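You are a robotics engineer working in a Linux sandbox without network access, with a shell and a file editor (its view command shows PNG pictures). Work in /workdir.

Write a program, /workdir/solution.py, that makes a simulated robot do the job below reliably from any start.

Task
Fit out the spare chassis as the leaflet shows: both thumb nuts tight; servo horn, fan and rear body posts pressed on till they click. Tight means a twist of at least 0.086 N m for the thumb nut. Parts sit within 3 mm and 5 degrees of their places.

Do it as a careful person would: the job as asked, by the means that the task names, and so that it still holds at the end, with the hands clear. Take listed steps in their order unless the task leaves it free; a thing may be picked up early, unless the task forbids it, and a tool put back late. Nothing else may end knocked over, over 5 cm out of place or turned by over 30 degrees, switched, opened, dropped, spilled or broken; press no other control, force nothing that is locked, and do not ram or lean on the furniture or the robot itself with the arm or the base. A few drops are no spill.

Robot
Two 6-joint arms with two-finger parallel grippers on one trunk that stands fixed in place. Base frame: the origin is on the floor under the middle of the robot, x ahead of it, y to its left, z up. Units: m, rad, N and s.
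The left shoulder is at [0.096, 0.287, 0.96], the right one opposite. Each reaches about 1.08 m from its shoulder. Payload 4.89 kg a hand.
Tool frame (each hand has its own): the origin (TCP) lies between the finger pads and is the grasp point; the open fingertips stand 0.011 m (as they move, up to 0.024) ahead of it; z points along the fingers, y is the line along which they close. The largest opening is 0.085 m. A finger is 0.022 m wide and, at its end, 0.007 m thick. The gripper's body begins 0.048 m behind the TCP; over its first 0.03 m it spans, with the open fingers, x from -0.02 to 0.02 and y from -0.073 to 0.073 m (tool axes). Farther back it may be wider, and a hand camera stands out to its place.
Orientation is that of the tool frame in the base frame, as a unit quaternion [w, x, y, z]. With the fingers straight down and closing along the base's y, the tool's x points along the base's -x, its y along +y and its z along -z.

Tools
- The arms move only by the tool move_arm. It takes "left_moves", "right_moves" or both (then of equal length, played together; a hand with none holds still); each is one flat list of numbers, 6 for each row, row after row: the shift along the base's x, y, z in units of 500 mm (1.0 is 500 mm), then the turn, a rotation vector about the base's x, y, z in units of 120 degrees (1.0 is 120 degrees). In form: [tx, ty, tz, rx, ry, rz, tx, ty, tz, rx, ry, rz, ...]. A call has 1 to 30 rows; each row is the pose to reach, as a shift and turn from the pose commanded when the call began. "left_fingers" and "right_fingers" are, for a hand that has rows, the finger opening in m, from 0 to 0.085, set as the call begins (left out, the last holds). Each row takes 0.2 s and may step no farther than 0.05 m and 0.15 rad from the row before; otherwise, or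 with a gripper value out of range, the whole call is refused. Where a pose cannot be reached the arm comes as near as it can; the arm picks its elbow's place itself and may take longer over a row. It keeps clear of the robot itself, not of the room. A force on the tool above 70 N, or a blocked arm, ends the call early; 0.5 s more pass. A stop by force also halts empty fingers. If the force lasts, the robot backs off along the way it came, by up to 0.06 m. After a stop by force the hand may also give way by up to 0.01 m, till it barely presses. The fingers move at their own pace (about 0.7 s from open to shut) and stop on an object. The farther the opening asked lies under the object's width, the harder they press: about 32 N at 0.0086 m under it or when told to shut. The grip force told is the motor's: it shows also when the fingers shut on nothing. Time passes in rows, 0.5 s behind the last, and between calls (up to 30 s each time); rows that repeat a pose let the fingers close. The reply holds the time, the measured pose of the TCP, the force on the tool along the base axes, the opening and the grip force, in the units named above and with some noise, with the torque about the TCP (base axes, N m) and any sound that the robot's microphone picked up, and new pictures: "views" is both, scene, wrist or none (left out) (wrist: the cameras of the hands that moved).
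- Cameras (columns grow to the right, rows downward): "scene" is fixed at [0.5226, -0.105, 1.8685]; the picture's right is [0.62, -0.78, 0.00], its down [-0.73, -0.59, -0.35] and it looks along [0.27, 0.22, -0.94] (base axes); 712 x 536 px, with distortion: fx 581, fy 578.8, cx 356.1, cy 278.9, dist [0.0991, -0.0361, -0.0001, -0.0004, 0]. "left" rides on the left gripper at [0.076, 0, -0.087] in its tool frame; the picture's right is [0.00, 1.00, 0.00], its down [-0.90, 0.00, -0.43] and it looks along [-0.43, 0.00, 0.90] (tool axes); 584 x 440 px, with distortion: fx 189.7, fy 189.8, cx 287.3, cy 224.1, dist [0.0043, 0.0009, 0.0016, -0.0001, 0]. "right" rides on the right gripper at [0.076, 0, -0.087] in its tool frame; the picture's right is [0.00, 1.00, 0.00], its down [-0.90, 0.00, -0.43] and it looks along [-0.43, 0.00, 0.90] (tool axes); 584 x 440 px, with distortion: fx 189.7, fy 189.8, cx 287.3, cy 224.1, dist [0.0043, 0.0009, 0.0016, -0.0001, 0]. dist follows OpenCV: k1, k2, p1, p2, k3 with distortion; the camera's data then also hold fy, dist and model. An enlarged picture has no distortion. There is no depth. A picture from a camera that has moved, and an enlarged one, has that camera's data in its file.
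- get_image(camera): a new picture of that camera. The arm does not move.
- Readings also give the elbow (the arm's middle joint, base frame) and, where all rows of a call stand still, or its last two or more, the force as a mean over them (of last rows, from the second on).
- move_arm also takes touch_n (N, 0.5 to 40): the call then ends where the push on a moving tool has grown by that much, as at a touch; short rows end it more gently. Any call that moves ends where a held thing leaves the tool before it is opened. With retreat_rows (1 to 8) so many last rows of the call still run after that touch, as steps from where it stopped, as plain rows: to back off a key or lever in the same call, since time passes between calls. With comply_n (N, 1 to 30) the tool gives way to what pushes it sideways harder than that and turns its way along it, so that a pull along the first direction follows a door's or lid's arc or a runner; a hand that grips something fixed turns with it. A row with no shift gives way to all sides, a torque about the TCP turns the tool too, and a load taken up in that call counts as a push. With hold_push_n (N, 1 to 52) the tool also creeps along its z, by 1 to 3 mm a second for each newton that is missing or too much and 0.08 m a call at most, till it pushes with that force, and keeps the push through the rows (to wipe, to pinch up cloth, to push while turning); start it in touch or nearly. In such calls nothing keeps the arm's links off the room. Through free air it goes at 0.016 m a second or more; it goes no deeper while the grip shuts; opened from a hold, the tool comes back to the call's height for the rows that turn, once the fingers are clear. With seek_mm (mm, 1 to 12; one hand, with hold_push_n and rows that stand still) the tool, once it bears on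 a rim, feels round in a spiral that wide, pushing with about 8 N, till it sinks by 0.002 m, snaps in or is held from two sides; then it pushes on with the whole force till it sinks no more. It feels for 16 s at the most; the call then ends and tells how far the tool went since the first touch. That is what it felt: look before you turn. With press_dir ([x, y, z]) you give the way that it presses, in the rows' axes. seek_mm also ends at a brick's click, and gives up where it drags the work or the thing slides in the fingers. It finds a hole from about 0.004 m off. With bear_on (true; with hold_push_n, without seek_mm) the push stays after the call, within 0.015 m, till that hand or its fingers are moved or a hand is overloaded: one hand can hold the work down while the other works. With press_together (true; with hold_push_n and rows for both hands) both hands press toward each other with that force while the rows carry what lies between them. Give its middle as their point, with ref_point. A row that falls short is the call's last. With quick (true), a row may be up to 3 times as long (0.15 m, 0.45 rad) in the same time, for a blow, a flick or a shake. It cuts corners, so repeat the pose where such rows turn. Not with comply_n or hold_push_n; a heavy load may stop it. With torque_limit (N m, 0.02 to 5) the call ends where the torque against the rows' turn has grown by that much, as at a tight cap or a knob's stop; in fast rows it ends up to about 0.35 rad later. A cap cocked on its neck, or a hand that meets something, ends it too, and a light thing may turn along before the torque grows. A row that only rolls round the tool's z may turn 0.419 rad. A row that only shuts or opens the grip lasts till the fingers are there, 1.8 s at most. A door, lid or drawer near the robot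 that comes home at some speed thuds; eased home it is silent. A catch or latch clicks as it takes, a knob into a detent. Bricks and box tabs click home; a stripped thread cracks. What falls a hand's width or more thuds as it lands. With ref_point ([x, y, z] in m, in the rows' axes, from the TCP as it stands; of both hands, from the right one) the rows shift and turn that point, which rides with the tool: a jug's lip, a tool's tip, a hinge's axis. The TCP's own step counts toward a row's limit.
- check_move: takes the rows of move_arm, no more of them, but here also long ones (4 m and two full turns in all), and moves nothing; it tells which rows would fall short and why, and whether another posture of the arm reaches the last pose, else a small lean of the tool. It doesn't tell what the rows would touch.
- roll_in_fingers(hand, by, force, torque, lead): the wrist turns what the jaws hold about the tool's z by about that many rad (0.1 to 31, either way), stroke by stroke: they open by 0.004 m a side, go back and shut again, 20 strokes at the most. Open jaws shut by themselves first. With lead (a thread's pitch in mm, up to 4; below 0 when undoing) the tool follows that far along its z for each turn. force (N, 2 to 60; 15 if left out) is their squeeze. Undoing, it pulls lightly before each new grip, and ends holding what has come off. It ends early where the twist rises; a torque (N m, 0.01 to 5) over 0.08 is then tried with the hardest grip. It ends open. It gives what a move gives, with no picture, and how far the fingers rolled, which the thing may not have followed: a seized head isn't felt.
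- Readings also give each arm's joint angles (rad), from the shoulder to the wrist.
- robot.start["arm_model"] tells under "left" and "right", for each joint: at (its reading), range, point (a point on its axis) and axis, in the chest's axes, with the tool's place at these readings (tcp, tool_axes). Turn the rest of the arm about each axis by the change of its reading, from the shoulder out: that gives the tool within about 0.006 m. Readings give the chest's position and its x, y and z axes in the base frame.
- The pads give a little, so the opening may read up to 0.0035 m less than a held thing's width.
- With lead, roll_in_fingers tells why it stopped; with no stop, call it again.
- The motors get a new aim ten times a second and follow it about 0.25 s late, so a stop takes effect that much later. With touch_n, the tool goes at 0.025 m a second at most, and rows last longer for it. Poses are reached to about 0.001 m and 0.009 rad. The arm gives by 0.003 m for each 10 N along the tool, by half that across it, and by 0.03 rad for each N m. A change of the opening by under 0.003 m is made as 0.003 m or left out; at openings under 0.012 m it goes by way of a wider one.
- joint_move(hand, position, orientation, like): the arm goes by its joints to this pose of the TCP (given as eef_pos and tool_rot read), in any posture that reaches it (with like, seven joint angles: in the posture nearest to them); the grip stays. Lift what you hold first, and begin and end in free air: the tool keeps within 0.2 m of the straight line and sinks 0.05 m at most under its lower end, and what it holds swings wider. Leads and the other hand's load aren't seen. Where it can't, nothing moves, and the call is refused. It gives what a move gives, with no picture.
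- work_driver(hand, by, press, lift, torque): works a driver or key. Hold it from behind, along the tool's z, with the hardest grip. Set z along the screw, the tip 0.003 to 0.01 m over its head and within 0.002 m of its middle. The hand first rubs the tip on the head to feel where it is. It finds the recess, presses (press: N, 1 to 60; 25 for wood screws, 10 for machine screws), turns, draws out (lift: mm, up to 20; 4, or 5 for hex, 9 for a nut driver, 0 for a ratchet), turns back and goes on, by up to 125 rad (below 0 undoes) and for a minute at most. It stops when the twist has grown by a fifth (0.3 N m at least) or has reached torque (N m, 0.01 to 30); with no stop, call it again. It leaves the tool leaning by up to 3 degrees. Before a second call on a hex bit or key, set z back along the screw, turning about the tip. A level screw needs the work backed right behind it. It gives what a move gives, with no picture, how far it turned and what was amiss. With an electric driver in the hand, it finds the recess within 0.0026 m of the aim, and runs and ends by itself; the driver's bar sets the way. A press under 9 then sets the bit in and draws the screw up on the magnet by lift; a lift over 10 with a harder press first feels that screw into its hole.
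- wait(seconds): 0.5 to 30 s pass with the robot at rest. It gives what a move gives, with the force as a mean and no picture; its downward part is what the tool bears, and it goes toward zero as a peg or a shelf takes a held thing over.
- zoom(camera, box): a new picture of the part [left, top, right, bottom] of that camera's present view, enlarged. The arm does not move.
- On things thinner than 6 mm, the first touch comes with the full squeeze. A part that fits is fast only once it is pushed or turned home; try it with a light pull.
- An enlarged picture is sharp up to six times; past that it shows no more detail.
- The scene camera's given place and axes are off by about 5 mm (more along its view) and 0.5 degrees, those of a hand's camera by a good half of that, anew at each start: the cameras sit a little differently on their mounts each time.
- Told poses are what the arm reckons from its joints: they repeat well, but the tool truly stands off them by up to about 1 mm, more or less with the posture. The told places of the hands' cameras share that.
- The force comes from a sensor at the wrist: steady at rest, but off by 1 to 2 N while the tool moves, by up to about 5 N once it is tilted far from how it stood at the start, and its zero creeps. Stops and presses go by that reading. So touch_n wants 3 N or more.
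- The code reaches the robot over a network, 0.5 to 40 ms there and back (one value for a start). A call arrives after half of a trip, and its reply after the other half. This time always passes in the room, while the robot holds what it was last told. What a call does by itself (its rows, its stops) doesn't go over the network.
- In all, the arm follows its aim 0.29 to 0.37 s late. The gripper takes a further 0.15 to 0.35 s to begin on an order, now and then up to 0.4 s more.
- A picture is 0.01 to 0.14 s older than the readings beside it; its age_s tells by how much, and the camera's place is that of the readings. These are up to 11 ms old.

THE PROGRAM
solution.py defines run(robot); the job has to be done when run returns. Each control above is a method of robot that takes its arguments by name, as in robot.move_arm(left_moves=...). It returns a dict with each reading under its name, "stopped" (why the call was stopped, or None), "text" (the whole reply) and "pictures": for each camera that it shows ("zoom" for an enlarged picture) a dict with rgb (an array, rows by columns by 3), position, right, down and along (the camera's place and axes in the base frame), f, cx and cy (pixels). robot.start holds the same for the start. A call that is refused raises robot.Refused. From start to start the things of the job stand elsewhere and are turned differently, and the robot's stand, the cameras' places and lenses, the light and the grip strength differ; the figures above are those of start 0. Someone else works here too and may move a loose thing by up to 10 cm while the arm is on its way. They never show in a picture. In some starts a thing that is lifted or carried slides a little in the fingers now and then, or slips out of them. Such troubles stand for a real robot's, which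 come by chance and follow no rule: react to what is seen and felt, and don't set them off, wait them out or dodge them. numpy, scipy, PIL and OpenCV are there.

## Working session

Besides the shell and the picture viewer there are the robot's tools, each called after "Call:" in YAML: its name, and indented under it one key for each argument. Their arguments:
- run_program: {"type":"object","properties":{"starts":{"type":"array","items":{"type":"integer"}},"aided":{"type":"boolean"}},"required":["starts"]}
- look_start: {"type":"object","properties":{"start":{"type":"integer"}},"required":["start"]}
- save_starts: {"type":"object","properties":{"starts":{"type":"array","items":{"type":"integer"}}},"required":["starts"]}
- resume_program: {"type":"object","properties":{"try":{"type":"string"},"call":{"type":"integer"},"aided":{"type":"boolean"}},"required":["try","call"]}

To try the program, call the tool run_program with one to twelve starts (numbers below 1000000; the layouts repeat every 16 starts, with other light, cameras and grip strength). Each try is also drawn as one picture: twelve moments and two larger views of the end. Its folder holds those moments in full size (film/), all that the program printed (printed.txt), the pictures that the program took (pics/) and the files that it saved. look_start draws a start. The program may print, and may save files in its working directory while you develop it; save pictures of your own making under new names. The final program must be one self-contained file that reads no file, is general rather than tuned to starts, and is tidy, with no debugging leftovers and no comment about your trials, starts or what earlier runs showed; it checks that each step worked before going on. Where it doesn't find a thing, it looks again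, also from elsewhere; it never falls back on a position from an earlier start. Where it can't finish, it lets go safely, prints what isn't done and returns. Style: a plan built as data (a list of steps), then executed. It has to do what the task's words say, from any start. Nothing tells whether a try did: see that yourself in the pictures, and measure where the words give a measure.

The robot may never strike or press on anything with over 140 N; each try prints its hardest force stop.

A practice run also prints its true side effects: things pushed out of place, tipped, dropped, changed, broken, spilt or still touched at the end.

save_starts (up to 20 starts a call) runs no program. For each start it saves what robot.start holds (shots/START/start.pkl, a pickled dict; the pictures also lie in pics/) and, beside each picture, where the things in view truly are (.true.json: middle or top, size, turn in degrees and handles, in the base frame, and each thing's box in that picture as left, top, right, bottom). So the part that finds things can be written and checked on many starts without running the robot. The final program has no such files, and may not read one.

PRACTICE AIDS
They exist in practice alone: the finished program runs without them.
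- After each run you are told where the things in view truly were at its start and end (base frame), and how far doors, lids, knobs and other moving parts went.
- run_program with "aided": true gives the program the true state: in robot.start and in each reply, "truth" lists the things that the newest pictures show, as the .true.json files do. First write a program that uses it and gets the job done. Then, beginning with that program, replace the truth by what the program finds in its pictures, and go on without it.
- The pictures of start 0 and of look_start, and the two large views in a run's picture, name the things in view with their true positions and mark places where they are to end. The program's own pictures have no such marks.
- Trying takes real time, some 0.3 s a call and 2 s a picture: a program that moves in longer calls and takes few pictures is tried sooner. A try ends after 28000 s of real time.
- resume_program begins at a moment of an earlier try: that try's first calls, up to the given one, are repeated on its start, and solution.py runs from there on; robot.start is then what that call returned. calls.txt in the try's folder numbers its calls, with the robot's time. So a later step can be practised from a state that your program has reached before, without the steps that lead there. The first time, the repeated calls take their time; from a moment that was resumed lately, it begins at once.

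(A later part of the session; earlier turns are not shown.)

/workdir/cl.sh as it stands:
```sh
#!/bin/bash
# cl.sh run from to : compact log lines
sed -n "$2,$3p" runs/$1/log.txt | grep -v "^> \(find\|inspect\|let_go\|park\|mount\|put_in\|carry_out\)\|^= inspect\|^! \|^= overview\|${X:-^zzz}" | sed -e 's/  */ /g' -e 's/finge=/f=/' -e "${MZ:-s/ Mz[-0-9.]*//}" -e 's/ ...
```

```bash
cd /workdir && a=$(grep -n "carry_out  foam" runs/028_start36/log.txt | cut -d: -f1); W=170 X="^  view\|matches\|refit wide\|refit narrow" ./cl.sh 028_start36 $a $((a+215)) | cut -c1-170
```

```text
 #759 1429s m17 -> [ 550.1 -500.2 1099.6] F[-0.4 2.1 1.2] w22.1 g0 
 #760 1433s m12 f=0.085 -> [882.5 446.1 849.9] L12 F[-1.2 -0.5 0. ] w85.3 g0 
 #763 1436s m4 f=0.085 -> [967.7 475.3 849.5] L12 F[-1.1 -0.3 0.4] w85.3 g0 
= locate bumper [940.9 461.6 740. ] T0.0 y-162.2 True -> 1.08 [941.5 462.4 740.1] T0.0 y-164.7 
= route bumper bumper -> left c3.0 lean 0/0 w42/54/46 True [4s]
> pick bumper left c3.0 lean 0/0 w42/54/46
 #766 1446s m13 f=0.054 -> [941.8 462.3 828.1] F[-0.8 0.5 0.3] w54.4 g0 
 fit pick bumper 0.94 d[-0.18 -0. 0.12] r[-0.05 -0.15 0.02] -> [941.3 462.4 740.2] T0.2 y-164.7
 #769 1448s m1 -> [940.8 461.8 813.1] F[-0.9 -0.3 -0.1] w54.4 g0 
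 #770 1450s m8 touch=4 -> [941.4 462.5 777.4] F[-0.8 0. 0.5] w54.4 g0 
 #771 1452s m2 f=0.033 -> [941.1 462.5 778.8] F[-2.6 0.3 3.1] w35.7 g6 
> lift left bumper bumper
 #774 1455s m4 -> [941.2 462.7 792.5] F[-1.7 -0.2 -0.2] w35.3 g5 
= lift left bumper bumper -> True 
> line_up left bumper bumper [0. 0. 0.] T0.0 y0.0
 #775 1459s m12 -> [761.5 217.2 863.5] F[-0.7 -0.5 -0.1] w35.3 g5 
 held bumper 0.86/0.86 d[-0.06 -0.06 0.16] r[-0.02 -0.01 0.02]
 ~chassis 0.58 d[0.58 0.32 0.72] r[ 0.01 0.02 -0.18] -> [744.3 39.3 740.4] T0.0 y-96.0
 #778 1462s m1 -> [762.8 217.7 856.6] F[-1.1 0. 0.1] w35.3 g6 
 held bumper 0.88/0.87 d[-0.06 0.02 0.11] r[ 0. -0.06 0. ]
 ~chassis 0.56 d[ 0.32 0. -0. ] r[0. 0.01 0.2 ] -> [744.6 39.3 740.4] T0.0 y-95.8
 #781 1465s m1 -> [762.7 217.5 856.5] F[-1.5 -0.1 0.2] w35.3 g5 
> seat left bumper bumper False
 left 75.6
 #782 1466s m23 touch=4.0 -> [762.3 217.4 850.7] F[-0.8 0. 0.7] w35.3 g6 TOUCH 
 left 69.8
 #783 1468s m21 touch=9 -> [762.5 217.1 847.9] F[-0.9 -1.1 0.6] w35.3 g6 TOUCH 
 left 67.0
= seat left bumper bumper False -> False 
 #784 1469s m3 -> [762.5 217.8 862.1] F[-1. -0.2 0.4] w35.7 g6 
> line_up left bumper bumper [0. 0. 0.] T0.0 y0.0
 #785 1470s m2 -> [762.8 218.1 865.6] F[-0.7 -0.5 -0.3] w35.7 g6 
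 held bumper 0.70/0.71 d[0.01 0.13 0.03] r[ 0.01 -0.1 -0.07]
 ~chassis 0.58 d[ 0.31 0.06 -0.02] r[-0.01 0. 0.02] -> [744.9 39.3 740.4] T0.0 y-95.7
 #788 1473s m1 -> [762.8 218. 857.5] F[-1.1 -0.4 0.1] w35.7 g5 
 held bumper 0.70/0.70 d[-0.04 0.01 0.01] r[ 0. -0.07 -0.01]
 ~chassis 0.62 d[0.03 0. 0.01] r[ 0. -0. 0.11] -> [745. 39.3 740.4] T0.0 y-95.6
 #791 1476s m1 -> [762.7 218. 857.3] F[-1.3 -0.8 -0.1] w35.7 g6 
> seat left bumper bumper True
 left 76.4
 #792 1478s m23 touch=4.0 -> [762.3 217.8 848.8] F[-0.9 -0.4 1.5] w35.7 g6 TOUCH 
 left 67.9
 #793 1484s m4 hold_=8 seek_=3 -> [762.6 215.7 829.5] L1 F[-0.5 -0.2 0.4] w42.4 g24 stopped in row 4 (left hand): it sank and bears again, or is held from two sides; the 
 left 48.6
 #794 1486s m14 touch=9 -> [762.6 215.8 829.2] L1 F[-1.4 -0.3 0.9] w42.4 g24 TOUCH 
 left 48.3
= seat left bumper bumper True -> False 
 #795 1488s m7 -> [762.5 215.7 861.4] F[-0.5 -2.1 -9. ] w42.4 g24 
> line_up left bumper bumper [0. 0. 0.] T0.0 y0.0
 #796 1489s m2 -> [762.6 217.5 865.4] L1 F[-1.7 -2.8 -7.9] w42.4 g24 
 held bumper 0.16/0.26 d[0. 0. 0.] r[0. 0. 0.]
PRINT At the bumper: the bumper is not in the fingers as it was.
> recover bumper
= place_aside left bumper -> [680. 390. 740.3] T0.6 y-90.0 
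> set_down left bumper [680. 390. 740.3] T0.6 y-90.0 0.0614
 #799 1493s m8 -> [681.7 391.5 812.1] L2 F[ 2.4 -1.4 3.1] w42.0 g23 
 #800 1494s m1 -> [681.5 390.6 810.3] F[ 5.5 -0.8 5.8] w42.0 g22 
 held bumper 0.16/0.25 d[0. 0. 0.] r[0. 0. 0.]
 #803 1496s m1 -> [678.5 390.2 797.3] L1 F[1.2 1.1 3.6] w42.0 g23 
 #804 1497s m8 touch=3 -> [678.2 389.7 798.3] L1 F[ 1.4 -1.3 -2.7] w42.0 g23 TOUCH 
 #805 1499s m2 f=0.0614 -> [678.6 390.4 798.4] L1 F[ 0.7 1.9 -1.1] w61.9 g0 
 #806 1500s m3 -> [676.9 389.5 832.2] L1 F[-0.6 0.6 -0.3] w61.9 g0 
 #807 1503s m4 f=0.085 -> [682.6 433.8 871.7] F[-0.9 -0.7 0.1] w84.8 g0 
 #810 1506s m3 f=0.085 -> [683. 344. 871.9] F[-1. 0.9 0.1] w84.8 g0 
= locate bumper [677.5 389.3 760.8] T1.3 y-89.5 True -> 0.883 [679.5 389.6 751.4] T6.7 y-89.1 
= route bumper bumper -> left c3.7 lean 7/0 w42/54/46 True [4s]
> pick bumper left c3.7 lean 7/0 w42/54/46
 #813 1513s m4 f=0.054 -> [675.5 391. 838.2] L6 F[-1.1 -0.6 0. ] w54.0 g0 
 fit pick bumper 0.90 d[ 0.02 -0.22 0.03] r[0.02 0.06 0.06] -> [679.6 389.4 751.4] T6.7 y-89.0
 #816 1515s m1 -> [674.9 390.5 823.5] L7 F[-0.6 0.1 0.5] w54.0 g0 
 #817 1517s m8 touch=4 -> [675. 390.3 799. ] L7 F[-0.4 0.2 0.5] w54.0 g0 TOUCH 
PRINT At the bumper: the fingers met something on the way to the bumper.
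> recover bumper
 #818 1519s m2 f=0.058 -> [675. 390.2 799. ] L7 F[-0.9 -0.2 0.1] w58.0 g0 
 #819 1520s m1 -> [675.1 390.3 809.1] L7 F[-1. -0.3 -0.2] w58.0 g0 
 #820 1522s m5 f=0.085 -> [682.3 434.6 862.3] F[-0.9 0.5 0. ] w84.8 g0 
 #823 1525s m5 f=0.085 -> [684.6 344.2 862. ] F[-0.7 0.6 -0.2] w84.8 g0 
= locate bumper [679.6 389.4 751.4] T6.7 y-89.0 True -> 0.88 [679.5 389.5 751.2] T6.9 y-89.1 
= route bumper bumper -> left c3.8 lean 1/8 w42/54/46 True [4s]
> pick bumper left c3.8 lean 1/8 w42/54/46
 #826 1533s m4 f=0.054 -> [673.9 391.3 837.6] L1 F[-0.5 0.2 -0.5] w54.0 g0 
 fit pick bumper 0.89 d[ 0.05 -0.06 0.07] r[0.01 0.03 0.08] -> [679.6 389.5 751.2] T6.9 y-89.0
 #829 1535s m1 -> [674.4 390.7 822.4] L1 F[ 0. 0.5 -0.2] w54.0 g0 
 #830 1537s m8 touch=4 -> [674.2 391.1 792.9] L1 F[-0.2 1.3 0.5] w53.6 g0 TOUCH 
PRINT At the bumper: the fingers met something on the way to the bumper.
> recover bumper
 #831 1538s m2 f=0.0576 -> [674.3 390.3 792.6] L1 F[-0.9 1.8 -0.3] w57.5 g0 
 #832 1540s m1 -> [674.4 390. 812.6] L1 F[-1.3 -0.1 -0.2] w57.5 g0 
 #833 1542s m5 f=0.085 -> [682.2 434.2 862.4] F[-0.8 -0.7 -0.6] w85.3 g0 
 #836 1545s m5 f=0.085 -> [684.2 344.1 862.7] F[-1. 0.1 0.1] w85.3 g0 
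= locate bumper [679.6 389.5 751.2] T6.9 y-89.0 True -> 0.869 [679.7 389.6 751.3] T6.7 y-89.0 
= route bumper bumper -> left c3.9 lean 14/7 w42/54/46 True [4s]
> pick bumper left c3.9 lean 14/7 w42/54/46
 #839 1553s m5 f=0.054 -> [675.8 389.8 838.1] L14 F[-0.3 -0.2 -0.1] w54.4 g0 
 fit pick bumper 0.86 d[-0.28 -0.08 -0.01] r[ 0.08 -0.04 -0.01] -> [679.4 389.5 751.3] T6.7 y-89.0
 #842 1555s m1 -> [676.1 389. 822.6] L14 F[-0.7 -0.4 -0.1] w54.4 g0 
 #843 1557s m7 touch=4 -> [676.2 389.8 797.8] L14 F[-0.8 2.2 -0.7] w54.0 g0 TOUCH 
PRINT At the bumper: the fingers met something on the way to the bumper.
> finish 
 #844 1560s m11 -> [ 550.3 600.2 1100.8] F[-1.1 -0.2 -0.5] w54.4 g0 
STATE 11 call 844
 #845 1564s m11 f=0.085 -> [760.9 357.3 852.6] F[-0.8 -0.2 -0.1] w85.3 g0 
 #848 1567s m5 f=0.085 -> [850.6 348.2 852.3] F[-0.7 -0.2 0.1] w85.3 g0 
= locate bumper plate [800.8 353.3 746. ] T0.0 y84.2 True -> 0.941 [801.6 355.2 744.8] T7.2 y82.2 
= route bumper plate bumper plate -> left c1.0 lean 7/0 w12/24/20 True 
> pick bumper plate left c1.0 lean 7/0 w12/24/20
 #851 1575s m15 f=0.024 -> [796.4 358.9 823.1] L7 F[-0.1 0. 0.9] w23.5 g0 
 fit pick bumper plate 0.83 d[0.07 0.36 0.02] r[-0.05 0.26 -0.13] -> [801.7 355.5 744.8] T7.1 y82.1
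 #854 1577s m1 -> [797.5 359.2 808.5] L7 F[-0.4 0. 0.4] w23.5 g0 
 #855 1580s m8 touch=4 -> [800.2 359. 772.8] L7 F[-0.6 -0.5 0.4] w23.5 g0 
 #856 1581s m2 f=0.0 -> [800.1 358.9 772.9] L7 F[-1.1 -0.3 0.5] w12.4 g25 
 fit learn_held bumper plate 0.81 d[-0.31 0.26 -0.03] r[-0.04 0.05 -0.11] -> [801.6 355.6 744.9] T7.0 y81.7
> lift left bumper plate bumper plate
 #859 1584s m4 -> [800. 358.4 788.3] L7 F[-0.3 -0.1 -0.4] w12.4 g25 
= lift left bumper plate bumper plate -> True 
> line_up left bumper plate bumper plate [0. 0. 0.] T0.0 y-0.0
 #860 1588s m15 -> [762.2 211.9 855.5] F[-0.6 0.6 -0.4] w12.4 g25 
 held bumper plate 0.73/0.75 d[0.05 0.01 0.02] r[ 0.01 0.05 -0.09]
 ~chassis 0.14 d[ 1.19 -1.04 -0.37] r[-0.02 -0.01 -0.32] -> [746.1 38.3 740. ] T0.0 y-96.0
 ~chassis 0.18 d[-5.25 -3.27 -0.38] r[-0.02 -0.01 -0.21] -> [739.7 36.1 740. ] T0.0 y-95.8
PRINT At the bumper plate: the chassis is not where it was.
> recover bumper plate
= place_aside left bumper plate -> [640. 250. 740.] T0.1 y-15.0 
> set_down left bumper plate [640. 250. 740.] T0.1 y-15.0 0.0224
 #863 1592s m6 -> [640.9 250.9 809.2] F[-5. 3.7 26.3] w12.0 g25 
 #864 1593s m1 -> [641.2 250.5 808. ] F[-7. 6.5 45.9] w12.0 g24 
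 #865 1594s m1 -> [641.6 250.4 807.7] F[-9.7 7.6 68.3] w12.0 g25 
 #866 1595s m1 -> [642.7 250.4 808.1] F[-1.3 0.6 7.4] w12.0 g25 stopped in row 1 (left hand): the force on the tool passed its limit at 82 N (the readings are from after 
PRINT At the bumper plate: the left arm did not arrive (stopped in row 1 (left hand): the force on the tool passed its limit at 82 N (the readings are from after the stop
> recover bumper plate
= place_aside left bumper plate -> [640. 250. 740.1] T0.2 y-15.0 
> set_down left bumper plate [640. 250. 740.1] T0.2 y-15.0 0.022
 #867 1596s m3 -> [640.9 250.6 808. ] F[-6.9 0.9 26.6] w12.0 g25 stops so far: 1, the hardest at 82 N
 #868 1597s m1 -> [641.2 250.4 808. ] F[-9.9 4.6 49.3] w12.0 g25 stops so far: 1, the hardest at 82 N
 #869 1598s m1 -> [642.7 250.2 808.2] L1 F[-0.7 1.1 6. ] w12.0 g24 stopped in row 1 (left hand): the force on the tool passed its limit at 70 N (the readings are from aft
PRINT At the bumper plate: the left arm did not arrive (stopped in row 1 (left hand): the force on the tool passed its limit at 70 N (the readings are from after the stop
> recover bumper plate
= place_aside left bumper plate -> [640. 250. 740.5] T0.8 y-15.0 
> set_down left bumper plate [640. 250. 740.5] T0.8 y-15.0 0.022
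 #870 1601s m4 -> [640.5 249.7 808.3] L1 F[-0.8 -0.1 1.9] w12.0 g25 stopped in row 4 (left hand): the force on the tool passed its limit at 70 N (the readings are from af
PRINT At the bumper plate: the left arm did not arrive (stopped in row 4 (left hand): the force on the tool passed its limit at 70 N (the readings are from after the stop
> finish 
> recover bumper plate
```

```bash
cd /workdir && wc -l src/*.py && cat src/70_job.py
```

```text
   184 src/10_geo.py
   239 src/20_models.py
   209 src/30_view.py
   232 src/35_find.py
   175 src/40_arm.py
   263 src/50_plan.py
   214 src/60_bench.py
   525 src/70_job.py
  2041 total

# ---------------------------------------------------------------------------- doing the job

PARKING = {"right": make_pose((0.55, -0.5, 1.1), DOWN), "left": make_pose((0.55, 0.6, 1.1), DOWN)}
OVERVIEW = (("right", -0.22), ("left", 0.15), ("left", 0.52))
ATTEMPTS = 7
SQUEEZE = 20 * MM
SETTLING, SLIPPING = (0.5, 0.3, 0.15, 0.2, 0.3, 0.4), (0.7, 0.3, 2, 0.2, 3, 0.4)
SLIPS = [(slide * MM, swung * DEG) for slide in (0, 2, 4, 6, 9, -2, -5) for swung in (0, 6, -6)]
PECKS = [turn @ [0, reach * MM, 0] for reach, count in ((0.9, 6), (1.7, 10)) for turn in turns_about_z(count)]
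PUSHES = (10, 16, 22, 30, 40)
STROKE, MOST_STROKES = 68 * DEG, 48
NUT_LOOSE, NUT_LIGHT, NUT_FIRM = 22 * MM, 12 * MM, 0.0
SNUG, TIGHT_ENOUGH, TIGHT = 0.05, 0.11, 0.14


def round_about(point, reach):
    return grid((reach, reach, 0), (2, 2, 1)) + point


def way_out(hand):
    """The most upward direction that runs between the fingers."""
    return unit(UP - hand[:3, Y] * hand[2, Y])


class Job:
    """The arms, what they know of the bench, and the moves that every step is made of."""

    def __init__(self, robot):
        self.readings = dict(robot.start)
        self.arms = {name: Arm(robot, name, self.readings) for name in PARKING}
        self.bench = Bench()
        self.active = None
        self.grip_width = 0.0
        self.chassis_lost = False

    # ------------------------------------------------------------------------ getting about

    def go(self, arm, goal, opening=None, load=None):
        """Takes a hand to a pose by a free way, with the other arm parked."""
        if self.active not in (None, arm):
            self.park()
        self.active = arm
        gaps = {round(gap / MM) for gap in (arm.width, opening) if gap is not None}
        points = [part for gap in gaps for part in hand_points(gap)[1:]]
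        if load:
            points += [apply(load.held, solid.surface(7 * MM)) for solid in load.kind.model if solid.has_body]
        way = way_to(arm, self.bench.relief(load), goal, thinned(np.concatenate(points)))
        if opening is not None and way[0][2, 3] > arm.aim[2, 3] + MM:
            arm.travel(way[0])
        arm.travel(*way, opening=opening)

    def park(self):
        if self.active:
            self.go(self.active, PARKING[self.active.name])
        self.active = None

    # ------------------------------------------------------------------------ looking

    def calibrate(self, arm):
        """Finds how the hand's camera sits, from its own finger pads."""
        views = []
        for opening in (0.06, 0.025):
            arm.set_fingers(opening)
            pads = np.concatenate([solid.corners for solid in finger_model(opening) if solid.exact])
            views.append(arm.look(apply(arm.pose, np.r_[pads + 8 * MM, pads - [8 * MM, 8 * MM, 0]])))
        arm.set_fingers(WIDE_OPEN)
        error, share = mount_error(views)
        if share < 0.7:
            raise Trouble(f"the {arm.name} camera does not show its fingers")
        arm.mount_error = error

    def overview(self, aside=0.0):
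        """Pictures of the whole table."""
        views = []
        for name, y in OVERVIEW:
            arm = self.arms[name]
            self.go(arm, make_pose((0.816 - abs(aside) / 2, y + aside, 1.073), DOWN), WIDE_OPEN)
            if np.array_equal(arm.mount_error, np.eye(4)):
                self.calibrate(arm)
            views.append(arm.look(grid((0.27, 0.3, 0), (2, 2, 1)) + [0.84, y, TABLE]))
        return views

    def survey(self):
        """Finds the chassis and every other thing on the table, going close to those that are in doubt."""
        bench = self.bench
        for aside in (0.0, 0.06, -0.06):
            doubtful = []
            try:
                views = self.overview(aside)
            except Trouble as trouble:
                print(f"Looking over the table: {trouble}.")
                continue
            bench.map_mat(views)
            for thing in bench.things:
                quality, thing.pose = next(iter(bench.matches(thing, views)), (0.0, None))
                doubtful += [thing] * bool(thing.kind.grips and quality < 0.5 + 0.2 * (thing.kind is POST))
            if bench.chassis.pose is not None and self.refit(bench.chassis, views, 6 * MM):
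                break
        else:
            raise Trouble("the chassis was not found")
        bench.map_clutter(views)
        for part in sorted(doubtful, key=lambda part: -part.kind.size[Z]):
            try:
                self.find(part)
            except Trouble as trouble:
                print(f"Looking over the table: {trouble}.")

    def views_of(self, point, frame, baseline=np.eye(3)[1], distance=0.10):
        """Two pictures of a point from different sides, each taking in the frame; none where no arm gets there."""
        relief = self.bench.relief()
        for arm in sorted(self.arms.values(), key=lambda arm: np.linalg.norm(arm.base - point) - 0.1 * (arm is self.active)):
            pair = viewpoints(arm, relief, point, baseline, distance)
            if pair is not None:
                views = []
                for pose in sorted(pair, key=lambda pose: difference(pose, arm.aim)[0]):
                    self.go(arm, pose, WIDE_OPEN)
                    views.append(arm.look(frame))
                return views
        return []

    def inspect(self, part, may_tumble=True):
        """Looks at a part from near by to find just how it lies; gives the merit of what was found."""
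        bench = self.bench
        longest = part.pose[:3, part.kind.size[:2].argmax()]
        baseline = unit(np.cross(UP, longest)) if abs(longest[2]) < 0.9 else np.eye(3)[1]
        views = self.views_of(part.middle, part.box(0.025), baseline)
        if not views:
            return 0.0
        for thing in bench.things:
            if not thing.kind.grips and thing.pose is not None and thing.is_near(part):
                self.refit(thing, views, 3 * MM)
        evidence = [Evidence(view, bench.known(part)) for view in views]
        merit, pose = locate(part.kind, evidence, part.pose, bench.known(part, near=part), may_tumble)
        if merit > FAIR_MERIT:
            # Both ends of a nut look alike.
            part.pose = NUT.overturned(pose) if part.kind is NUT and pose[:3, Z] @ part.pose[:3, Z] < 0 else pose
        return merit

    def guesses(self, part, where):
        """Poses where a part may be: near a point, or, for a number, in an overview taken so far aside."""
        part.pose = None
        views = self.views_of(where, round_about(where, 0.13), distance=0.16) if np.ndim(where) else self.overview(where)
        matches = self.bench.matches(part, views) if views else []
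        if views and (not matches or matches[0][0] < 0.5):
            matches = sorted(matches + self.bench.matches(part, views, True), key=lambda match: -match[0])
        return [pose for quality, pose in matches[:3] if quality > 0.15]

    def find(self, part):
        """Makes sure where a loose part is, searching ever wider for it if need be."""
        on_chassis = [apply(self.bench.chassis.pose, np.array([x, 0, 0.02])) for x in (-0.09, 0.09)]
        searches = [(None, SURE_MERIT), (part.middle, SURE_MERIT)] if part.pose is not None else []
        searches += [(0.0, FAIR_MERIT + 0.05)] + [(where, FAIR_MERIT) for where in (*on_chassis, 0.09, -0.09)]
        best = (0.0, None)
        for where, enough in searches:
            for part.pose in [part.pose] if where is None else self.guesses(part, where):
                if best[0] < SURE_MERIT:
                    best = max(best, (self.inspect(part), part.pose), key=lambda match: match[0])
            if best[0] > enough:
                part.pose = best[1]
                return
        part.pose = None
        raise Trouble(f"the {part.kind.name} was not found")

    def find_chassis(self):
        for aside in (0.0, 0.06, -0.06):
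            views = self.overview(aside)
            for _, pose in self.bench.matches(self.bench.chassis, views)[:2]:
                self.bench.move(self.bench.chassis, pose)
                if self.refit(self.bench.chassis, views, 6 * MM):
                    self.chassis_lost = False
                    return
        raise Trouble("the chassis was not found")

    def sight(self, view, thing):
        """A thing in a view, with what may hide it there."""
        return view.sight(thing.kind.model, self.bench.known(thing, near=thing) + [view.fingers])

    def refit(self, thing, views, reach):
        """Follows a thing that lies level and may have shifted a little; tells whether it was seen."""
        height = self.bench.place_of(thing.step)[2, 3] if thing.step else TABLE
        pose, share = fit_edges([self.sight(view, thing) for view in views], thing.pose, (3, 3, 0.3, 0.05, 0.05, 1),
                                reach, levelled(thing.pose, height))
        if share > 0.5:
            self.bench.move(thing, pose)
        return share > 0.5

    def follow_chassis(self, *views):
        self.chassis_lost = not any(self.refit(self.bench.chassis, views, reach * MM) for reach in (3, 8))
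        if self.chassis_lost:
            raise Trouble("the chassis is not where it was")

    def learn_held(self, view, part):
        """Notes how a part that was just gripped sits in the fingers, and the edges that show on it."""
        part.pose = view.hand @ part.held
        if not part.kind.squash:
            pose, share = fit_edges([self.sight(view, part)], part.pose, SETTLING, 1.5 * MM, axes=view.hand[:3, :3])
            part.pose = pose if share > 0.5 else part.pose
        part.held, part.edges = inverse(view.hand) @ part.pose, view.edges_on(part.kind.model, part.pose)
        if len(part.edges[0]) < 30:
            raise Trouble(f"the {part.kind.name} does not show in the fingers")

    def follow_held(self, view, part):
        """Finds how the part sits in the fingers, where it may have slid or swung; tells whether it was seen."""
        part.pose = expected = view.hand @ part.held
        sights, axes = [(view, lambda pose: part.edges)], view.hand[:3, :3]
        pose, share = fit_edges(sights, expected, SETTLING, 1 * MM, axes=axes)
        pinch = apply(view.hand, UP * (fingertip(view.width) - 5 * MM))
        for slide, swung in SLIPS:
            start = make_pose(pinch - UP * slide, turn(axes[:, 1] * swung)) @ shifted(expected, -pinch)
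            other = fit_edges(sights, start, SLIPPING, 1.5 * MM, axes=axes)
            if other[1] - 0.1 > share:
                pose, share = other[0], other[1] - 0.1
        if share > 0.4:
            part.pose, part.held = pose, inverse(view.hand) @ pose
        return share > 0.4

    # ------------------------------------------------------------------------ handling

    def pick(self, part, route):
        arm, kind = route.arm, part.kind
        part.pose = route.source
        hand = part.pose @ route.grasp
        back = way_out(hand)
        self.go(arm, shifted(hand, back * 0.05), route.opening)
        view = arm.look(part.box(0.01))
        pose, share = fit_edges([self.sight(view, part)], part.pose, (2, 2, 0.2, 0.3, 0.3, 2))
        if share < 0.45:
            raise Trouble(f"the {kind.name} is no longer where it was")
        part.pose, hand = pose, pose @ route.grasp
        arm.travel(shifted(hand, back * 0.035))
        if arm.move(hand, stride=5 * MM, touch_n=4) and arm.pose[2, 3] > hand[2, 3] + 1.5 * MM:
            raise Trouble(f"the fingers met something on the way to the {kind.name}")
        held = inverse(arm.pose) @ part.pose
        held[1, 3] = inverse(route.grasp)[1, 3]
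        arm.set_fingers(route.width - (kind.squash or SQUEEZE))
        if not -max(4 * MM, kind.squash - MM) < arm.width - route.width < 2 * MM:
            arm.set_fingers(max(route.opening, arm.width + 5 * MM))
            raise Trouble(f"the fingers did not close on the {kind.name}")
        part.held, self.grip_width = held, arm.width
        self.learn_held(arm.look(part.box(0.004), 3.2), part)

    def lift(self, arm, part, step):
        """Lifts a gripped part; tells whether it came, which one that is already fast in its place does not."""
        at_place = np.linalg.norm(part.middle - apply(self.bench.place_of(step), part.kind.middle)) < 7 * MM
        if at_place and step.fastening in ("click", "screw"):
            return not arm.move(raised(arm.aim, 0.015), stride=3 * MM, touch_n=4)
        arm.travel(raised(arm.aim, 0.015), stride=5 * MM)
        return True

    def still_held(self, arm):
        return arm.width > self.grip_width - 1.5 * MM

    def carry(self, arm, part, pose):
        """Brings a held part to a pose."""
        self.go(arm, pose @ inverse(part.held), load=part)
        if not self.still_held(arm):
            raise Trouble(f"the {part.kind.name} slipped out of the fingers")

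    def let_go(self, arm, part, opening):
        part.pose, part.held = arm.pose @ part.held, None
        arm.set_fingers(opening)
        arm.travel(shifted(arm.aim, way_out(arm.aim) * 0.035), stride=0.015)

    def set_down(self, arm, part, target, opening):
        """Leaves a part on the mat, to take it again another way."""
        self.carry(arm, part, raised(target, 0.03))
        self.follow_held(arm.look(apply(arm.pose @ part.held, part.kind.corners), 3), part)
        hand = target @ inverse(part.held)
        if arm.reaches(hand) and lean_of(hand) < 65 * DEG:
            arm.travel(raised(hand, 0.022))
        arm.lower(arm.pose[2, 3] - apply(arm.pose @ part.held, part.kind.corners)[:, 2].min() + TABLE - 3 * MM, 3)
        self.let_go(arm, part, opening)

    def line_up(self, arm, part, step, turned):
        """Brings a held part right over its place, looking at both on the way down."""
        bench, height, views = self.bench, (step.entry + 7) * MM, []
        clear = max(CARRY_HEIGHT - bench.place_of(step)[2, 3], height + (35 if step.base is not CHASSIS else 8) * MM)
        self.carry(arm, part, raised(bench.place_of(step) @ turned, clear))
        while len(views) < 4:
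            part.pose = arm.pose @ part.held
            views.append(arm.look(np.r_[part.box(0.004), round_about(bench.place_of(step)[:3, 3], 0.06)]))
            if not (self.still_held(arm) and self.follow_held(views[-1], part)):
                raise Trouble(f"the {part.kind.name} is not in the fingers as it was")
            self.follow_chassis(views[-1])
            if step.base is not CHASSIS:
                self.refit(bench.base_of(step), views, 2 * MM)
            hand = bench.place_of(step) @ turned @ inverse(part.held)
            if not arm.reaches(hand) or bench.relief(part).crowding(raised(hand, (step.proud + 1.5) * MM), arm.width) == np.inf:
                raise Trouble(f"the fingers have no room as they now hold the {part.kind.name}")
            arm.travel(raised(hand, height))
            if np.less(difference(views[-1].hand, raised(hand, height)), (0.004, 0.03)).all():
                return
        raise Trouble(f"the {part.kind.name} could not be lined up")

    def height_left(self, arm, part, step):
        return (arm.pose @ part.held)[2, 3] - self.bench.place_of(step)[2, 3]

    def peck(self, arm, bottom, is_in):
        """Touches down at spots round the present one, never dragging the part, until it is in."""
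        start = raised(arm.pose, 3 * MM)
        for spot in PECKS:
            if self.still_held(arm) and not is_in():
                arm.lose_aim()
                arm.move(raised(arm.aim, 3 * MM), shifted(start, spot))
                arm.lower(bottom)

    def seat(self, arm, part, step, feel):
        """Lowers a part into its place, feeling round for the way in if asked to; tells whether it went in."""
        def is_in():
            return arm.clicked or self.height_left(arm, part, step) < (step.proud + 2) * MM

        def on_rim():
            return not is_in() and self.height_left(arm, part, step) > (step.entry - 1.2) * MM

        arm.clicked = False
        bottom = arm.pose[2, 3] - self.height_left(arm, part, step) + (step.proud if step.fastening == "slide" else -2) * MM
        arm.lower(bottom)
        if feel and on_rim() and part.kind is HORN:
            self.peck(arm, bottom, lambda: not on_rim())
        elif feel and not is_in() and self.height_left(arm, part, step) > (step.entry - 2) * MM:
            arm.press(8, seek_mm=3)
        if step.fastening == "click":
            for push in PUSHES:
                if push <= part.kind.friction and not arm.clicked and self.still_held(arm):
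                    arm.press(push)
            if not arm.clicked:
                self.follow_held(arm.look(apply(arm.pose @ part.held, part.kind.corners), 3), part)
        elif not is_in():
            arm.lower(bottom, 9)
        return is_in()

    def press_home(self, arm, part, step):
        """Presses on a part that stands in the mouth of its place, with the fingertips, until it clicks."""
        opening = max(0.0, self.grip_width - 13 * MM)
        top = apply(self.bench.place_of(step), UP * part.kind.size[Z])
        hand = make_pose(top + UP * fingertip(opening), swing(arm.aim[:3, Z], -UP) @ arm.aim[:3, :3])
        self.go(arm, raised(hand, 0.016), opening)
        arm.lower(hand[2, 3] - 7 * MM)
        for push in PUSHES[1:]:
            if not arm.clicked:
                arm.press(push)
        arm.travel(raised(arm.aim, 0.03), opening=opening + 0.03)
        if not arm.clicked:
            raise Trouble(f"the {part.kind.name} does not click")

    def put_in_place(self, part, route, step):
        arm = route.arm
        turned = make_pose(rotation=self.bench.place_of(step)[:3, :3].T @ route.target[:3, :3])
        for feel in (False, True, False, True):
            self.line_up(arm, part, step, turned)
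            if self.seat(arm, part, step, feel):
                height = max(0.0, self.height_left(arm, part, step))
                self.let_go(arm, part, route.release)
                if step.fastening == "click" and not arm.clicked:
                    self.confirm(part, step, height, 0.7)
                    self.press_home(arm, part, step)
                return
            arm.travel(raised(arm.aim, (step.entry + 12) * MM - self.height_left(arm, part, step)), stride=5 * MM)
        raise Trouble(f"the {part.kind.name} does not go into its place")

    def sits(self, part, step, height=0.0, leeway=1.0):
        """Whether a part, as last seen, is this far above its place."""
        gap = part.kind.gap(part.pose, raised(self.bench.place_of(step), height))
        return np.less(gap, (3 * MM * leeway, 5 * DEG * leeway)).all()

    def confirm(self, part, step, height=0.0, leeway=1.0):
        """Checks in pictures that a part that was let go sits this far above its place."""
        bench = self.bench
        part.pose = levelled(part.pose, bench.place_of(step)[2, 3] + height)
        view = self.active.look(np.r_[part.box(0.004), round_about(part.middle, 0.05)])
        if not self.refit(bench.chassis, [view], 3 * MM):
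            self.find_chassis()
        starts = [part.pose, part.kind.twin_of(raised(bench.place_of(step), height), part.pose)]
        if part.kind is HORN:
            starts = [twisted(HORN, Evidence(view, bench.known(part)), start) for start in starts]
        part.pose, share = max((fit_edges([self.sight(view, part)], start, (1.5, 1.5, 0.3, 0.3, 0.3, 3), 1.5 * MM)
                                for start in starts), key=lambda fit: fit[1])
        if not (share > 0.6 and self.sits(part, step, height, 0.8 * leeway)):
            if not (self.inspect(part, False) > FAIR_MERIT and self.sits(part, step, height, leeway)):
                self.chassis_lost = True
                raise Trouble(f"the {part.kind.name} does not sit in its place")

    def mount(self, part, step):
        """Fetches a part, by way of the mat where one grasp will not do, and puts it in its place."""
        for _ in range(6):
            self.find(part)
            if step.fastening in ("rest", "slide") and self.sits(part, step, leeway=0.8):
                return
            route, final = self.bench.route(list(self.arms.values()), part, step)
            part.failed_grasps.append(route.family)
            self.pick(part, route)
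            if not self.lift(route.arm, part, step):
                self.let_go(route.arm, part, route.opening)
                part.pose = self.bench.place_of(step)
                return
            if final:
                self.put_in_place(part, route, step)
                self.confirm(part, step, step.proud * MM * (step.fastening == "screw"), 1 + (step.fastening == "click"))
                return
            self.set_down(route.arm, part, route.target, route.release)
            part.failed_grasps.pop()
        raise Trouble(f"the {part.kind.name} could not be brought upright")

    # ------------------------------------------------------------------------ screwing

    def stroke_start(self, step, half_turn):
        return self.bench.place_of(step) @ make_pose(UP * (3.5 * MM + fingertip(NUT.size[1])), half_turn @ DOWN)

    def reach_for_nut(self, step):
        """Puts the open fingers round a nut on its stud; gives the arm and which way round its hand is."""
        def awkwardness(choice):
            arm, start = choice[0], self.stroke_start(step, choice[1])
            stretch, roll, _ = arm.posture(np.array([raised(start, 0.04), start @ make_pose(rotation=spin(STROKE))]))
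            return abs(roll).max() + 100 * max(0.0, stretch.max() - 0.79) + 2 * (arm is not self.active)

        arm, half_turn = min(((arm, half_turn) for arm in self.arms.values() for half_turn in TWO_WAY), key=awkwardness)
        self.go(arm, raised(self.stroke_start(step, half_turn), 0.035), NUT_LOOSE + 4 * MM)
        self.follow_chassis(arm.look(round_about(self.bench.place_of(step)[:3, 3], 0.05)))
        start = self.stroke_start(step, half_turn)
        arm.travel(raised(start, 0.02))
        if arm.move(start, stride=5 * MM, touch_n=4) and arm.pose[2, 3] > start[2, 3] + 2 * MM:
            raise Trouble("the fingers met something on the way to the nut")
        return arm, half_turn

    def firm_stroke(self, arm, idle):
        """Turns on in small steps with the full grip until the nut is tight; gives the greatest steady twist felt."""
        twists, steady = [0.0, 0.0], 0.0
        while len(twists) < 17 and steady < TIGHT:
            arm.roll(STROKE / 15, NUT_FIRM)
            twists.append(arm.twist - idle)
            steady = max(steady, np.mean(twists[-3:]))
        return steady

    def tighten(self, nut, step):
        """Runs a nut down its stud stroke by stroke, then makes it tight."""
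        arm, half_turn = self.reach_for_nut(step)
        start, idle_twists, snug, twist = arm.aim, [], False, 0.0
        for stroke in range(1, MOST_STROKES + 1):
            idle_force = arm.force
            idle_twists.append(arm.twist)
            idle = np.mean(idle_twists[-15:])
            if snug:
                before, twist = twist, self.firm_stroke(arm, idle)
                tight, snug = twist >= TIGHT or min(before, twist) > TIGHT_ENOUGH, twist > SNUG
            else:
                stopped = arm.roll(STROKE, NUT_LIGHT, torque_limit=0.09)
                tight, snug = False, bool(stopped) or arm.twist - idle > 1.3 * SNUG
            gripped = abs(arm.width - NUT.size[1]) < 2 * MM
            if tight or not gripped or stroke == MOST_STROKES:
                break
            start = shifted(start, (arm.force - idle_force) * [1, 1, 0] * 0.07 * MM)
            arm.roll(turn_vector(inverse(arm.aim) @ start)[2], NUT_LOOSE, (start - arm.aim)[:3, 3])
            if stroke % 12 == 0:
                self.follow_chassis(arm.look(round_about(self.bench.place_of(step)[:3, 3], 0.05)))
                start = self.stroke_start(step, half_turn)
        arm.set_fingers(NUT_LOOSE)
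        arm.travel(raised(arm.aim, 0.035), stride=0.015)
        if gripped and not (tight or snug):
            nut.step, nut.pose = None, NUT.overturned(nut.pose)
            raise Trouble("the nut does not take the thread this way up")
        nut.step = None
        self.confirm(nut, step)
        nut.step = step
        if not (tight and gripped):
            raise Trouble("the nut is not tight yet")

    # ------------------------------------------------------------------------ steps

    def recover(self, part):
        """Backs out of a move that went wrong, and puts down what is still in the hand."""
        arm = self.active
        if part.held is None:
            if arm and arm.width < WIDE_OPEN - 8 * MM:
                arm.set_fingers(arm.width + 4 * MM)
        elif self.still_held(arm):
            self.set_down(arm, part, self.bench.place_aside(arm, part), arm.width + part.kind.squash + 10 * MM)
        else:
            part.pose, part.held = arm.pose @ part.held, None
            part.pose = raised(part.pose, self.bench.relief(part).ground(part.middle) - part.box(0)[:, 2].min())
            del part.failed_grasps[-1:]

    def carry_out(self, step):
        """Does one step of the plan, trying again where something goes wrong."""
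        loose = [thing for thing in self.bench.things if thing.kind is step.kind and not thing.step]
        part = min(loose, key=lambda thing: thing.pose is None)
        for attempt in range(ATTEMPTS):
            try:
                if attempt:
                    self.recover(part)
                if self.chassis_lost:
                    self.find_chassis()
                if not part.step:
                    self.mount(part, step)
                    part.step = step
                if step.fastening == "screw":
                    self.tighten(part, step)
                return
            except Trouble as trouble:
                print(f"At the {step.name}: {trouble}.")
        raise Trouble(f"the {step.name} could not be fitted")

    def finish(self):
        """Leaves the hands empty and clear."""
        for _ in range(3):
            try:
                for part in self.bench.things:
                    if part.held is not None:
                        self.recover(part)
                return self.park()
            except Trouble as trouble:
                print(f"Clearing the hands: {trouble}.")


def run(robot):
    job, steps = Job(robot), list(PLAN)
    try:
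        job.survey()
        while steps:
            job.carry_out(steps[0])
            steps.pop(0)
    except Exception as trouble:
        print(f"Stopped: {trouble}.")
    job.finish()
    print("Not done: " + ", ".join(step.name for step in steps) + "." if steps else "The chassis is fitted out.")
```

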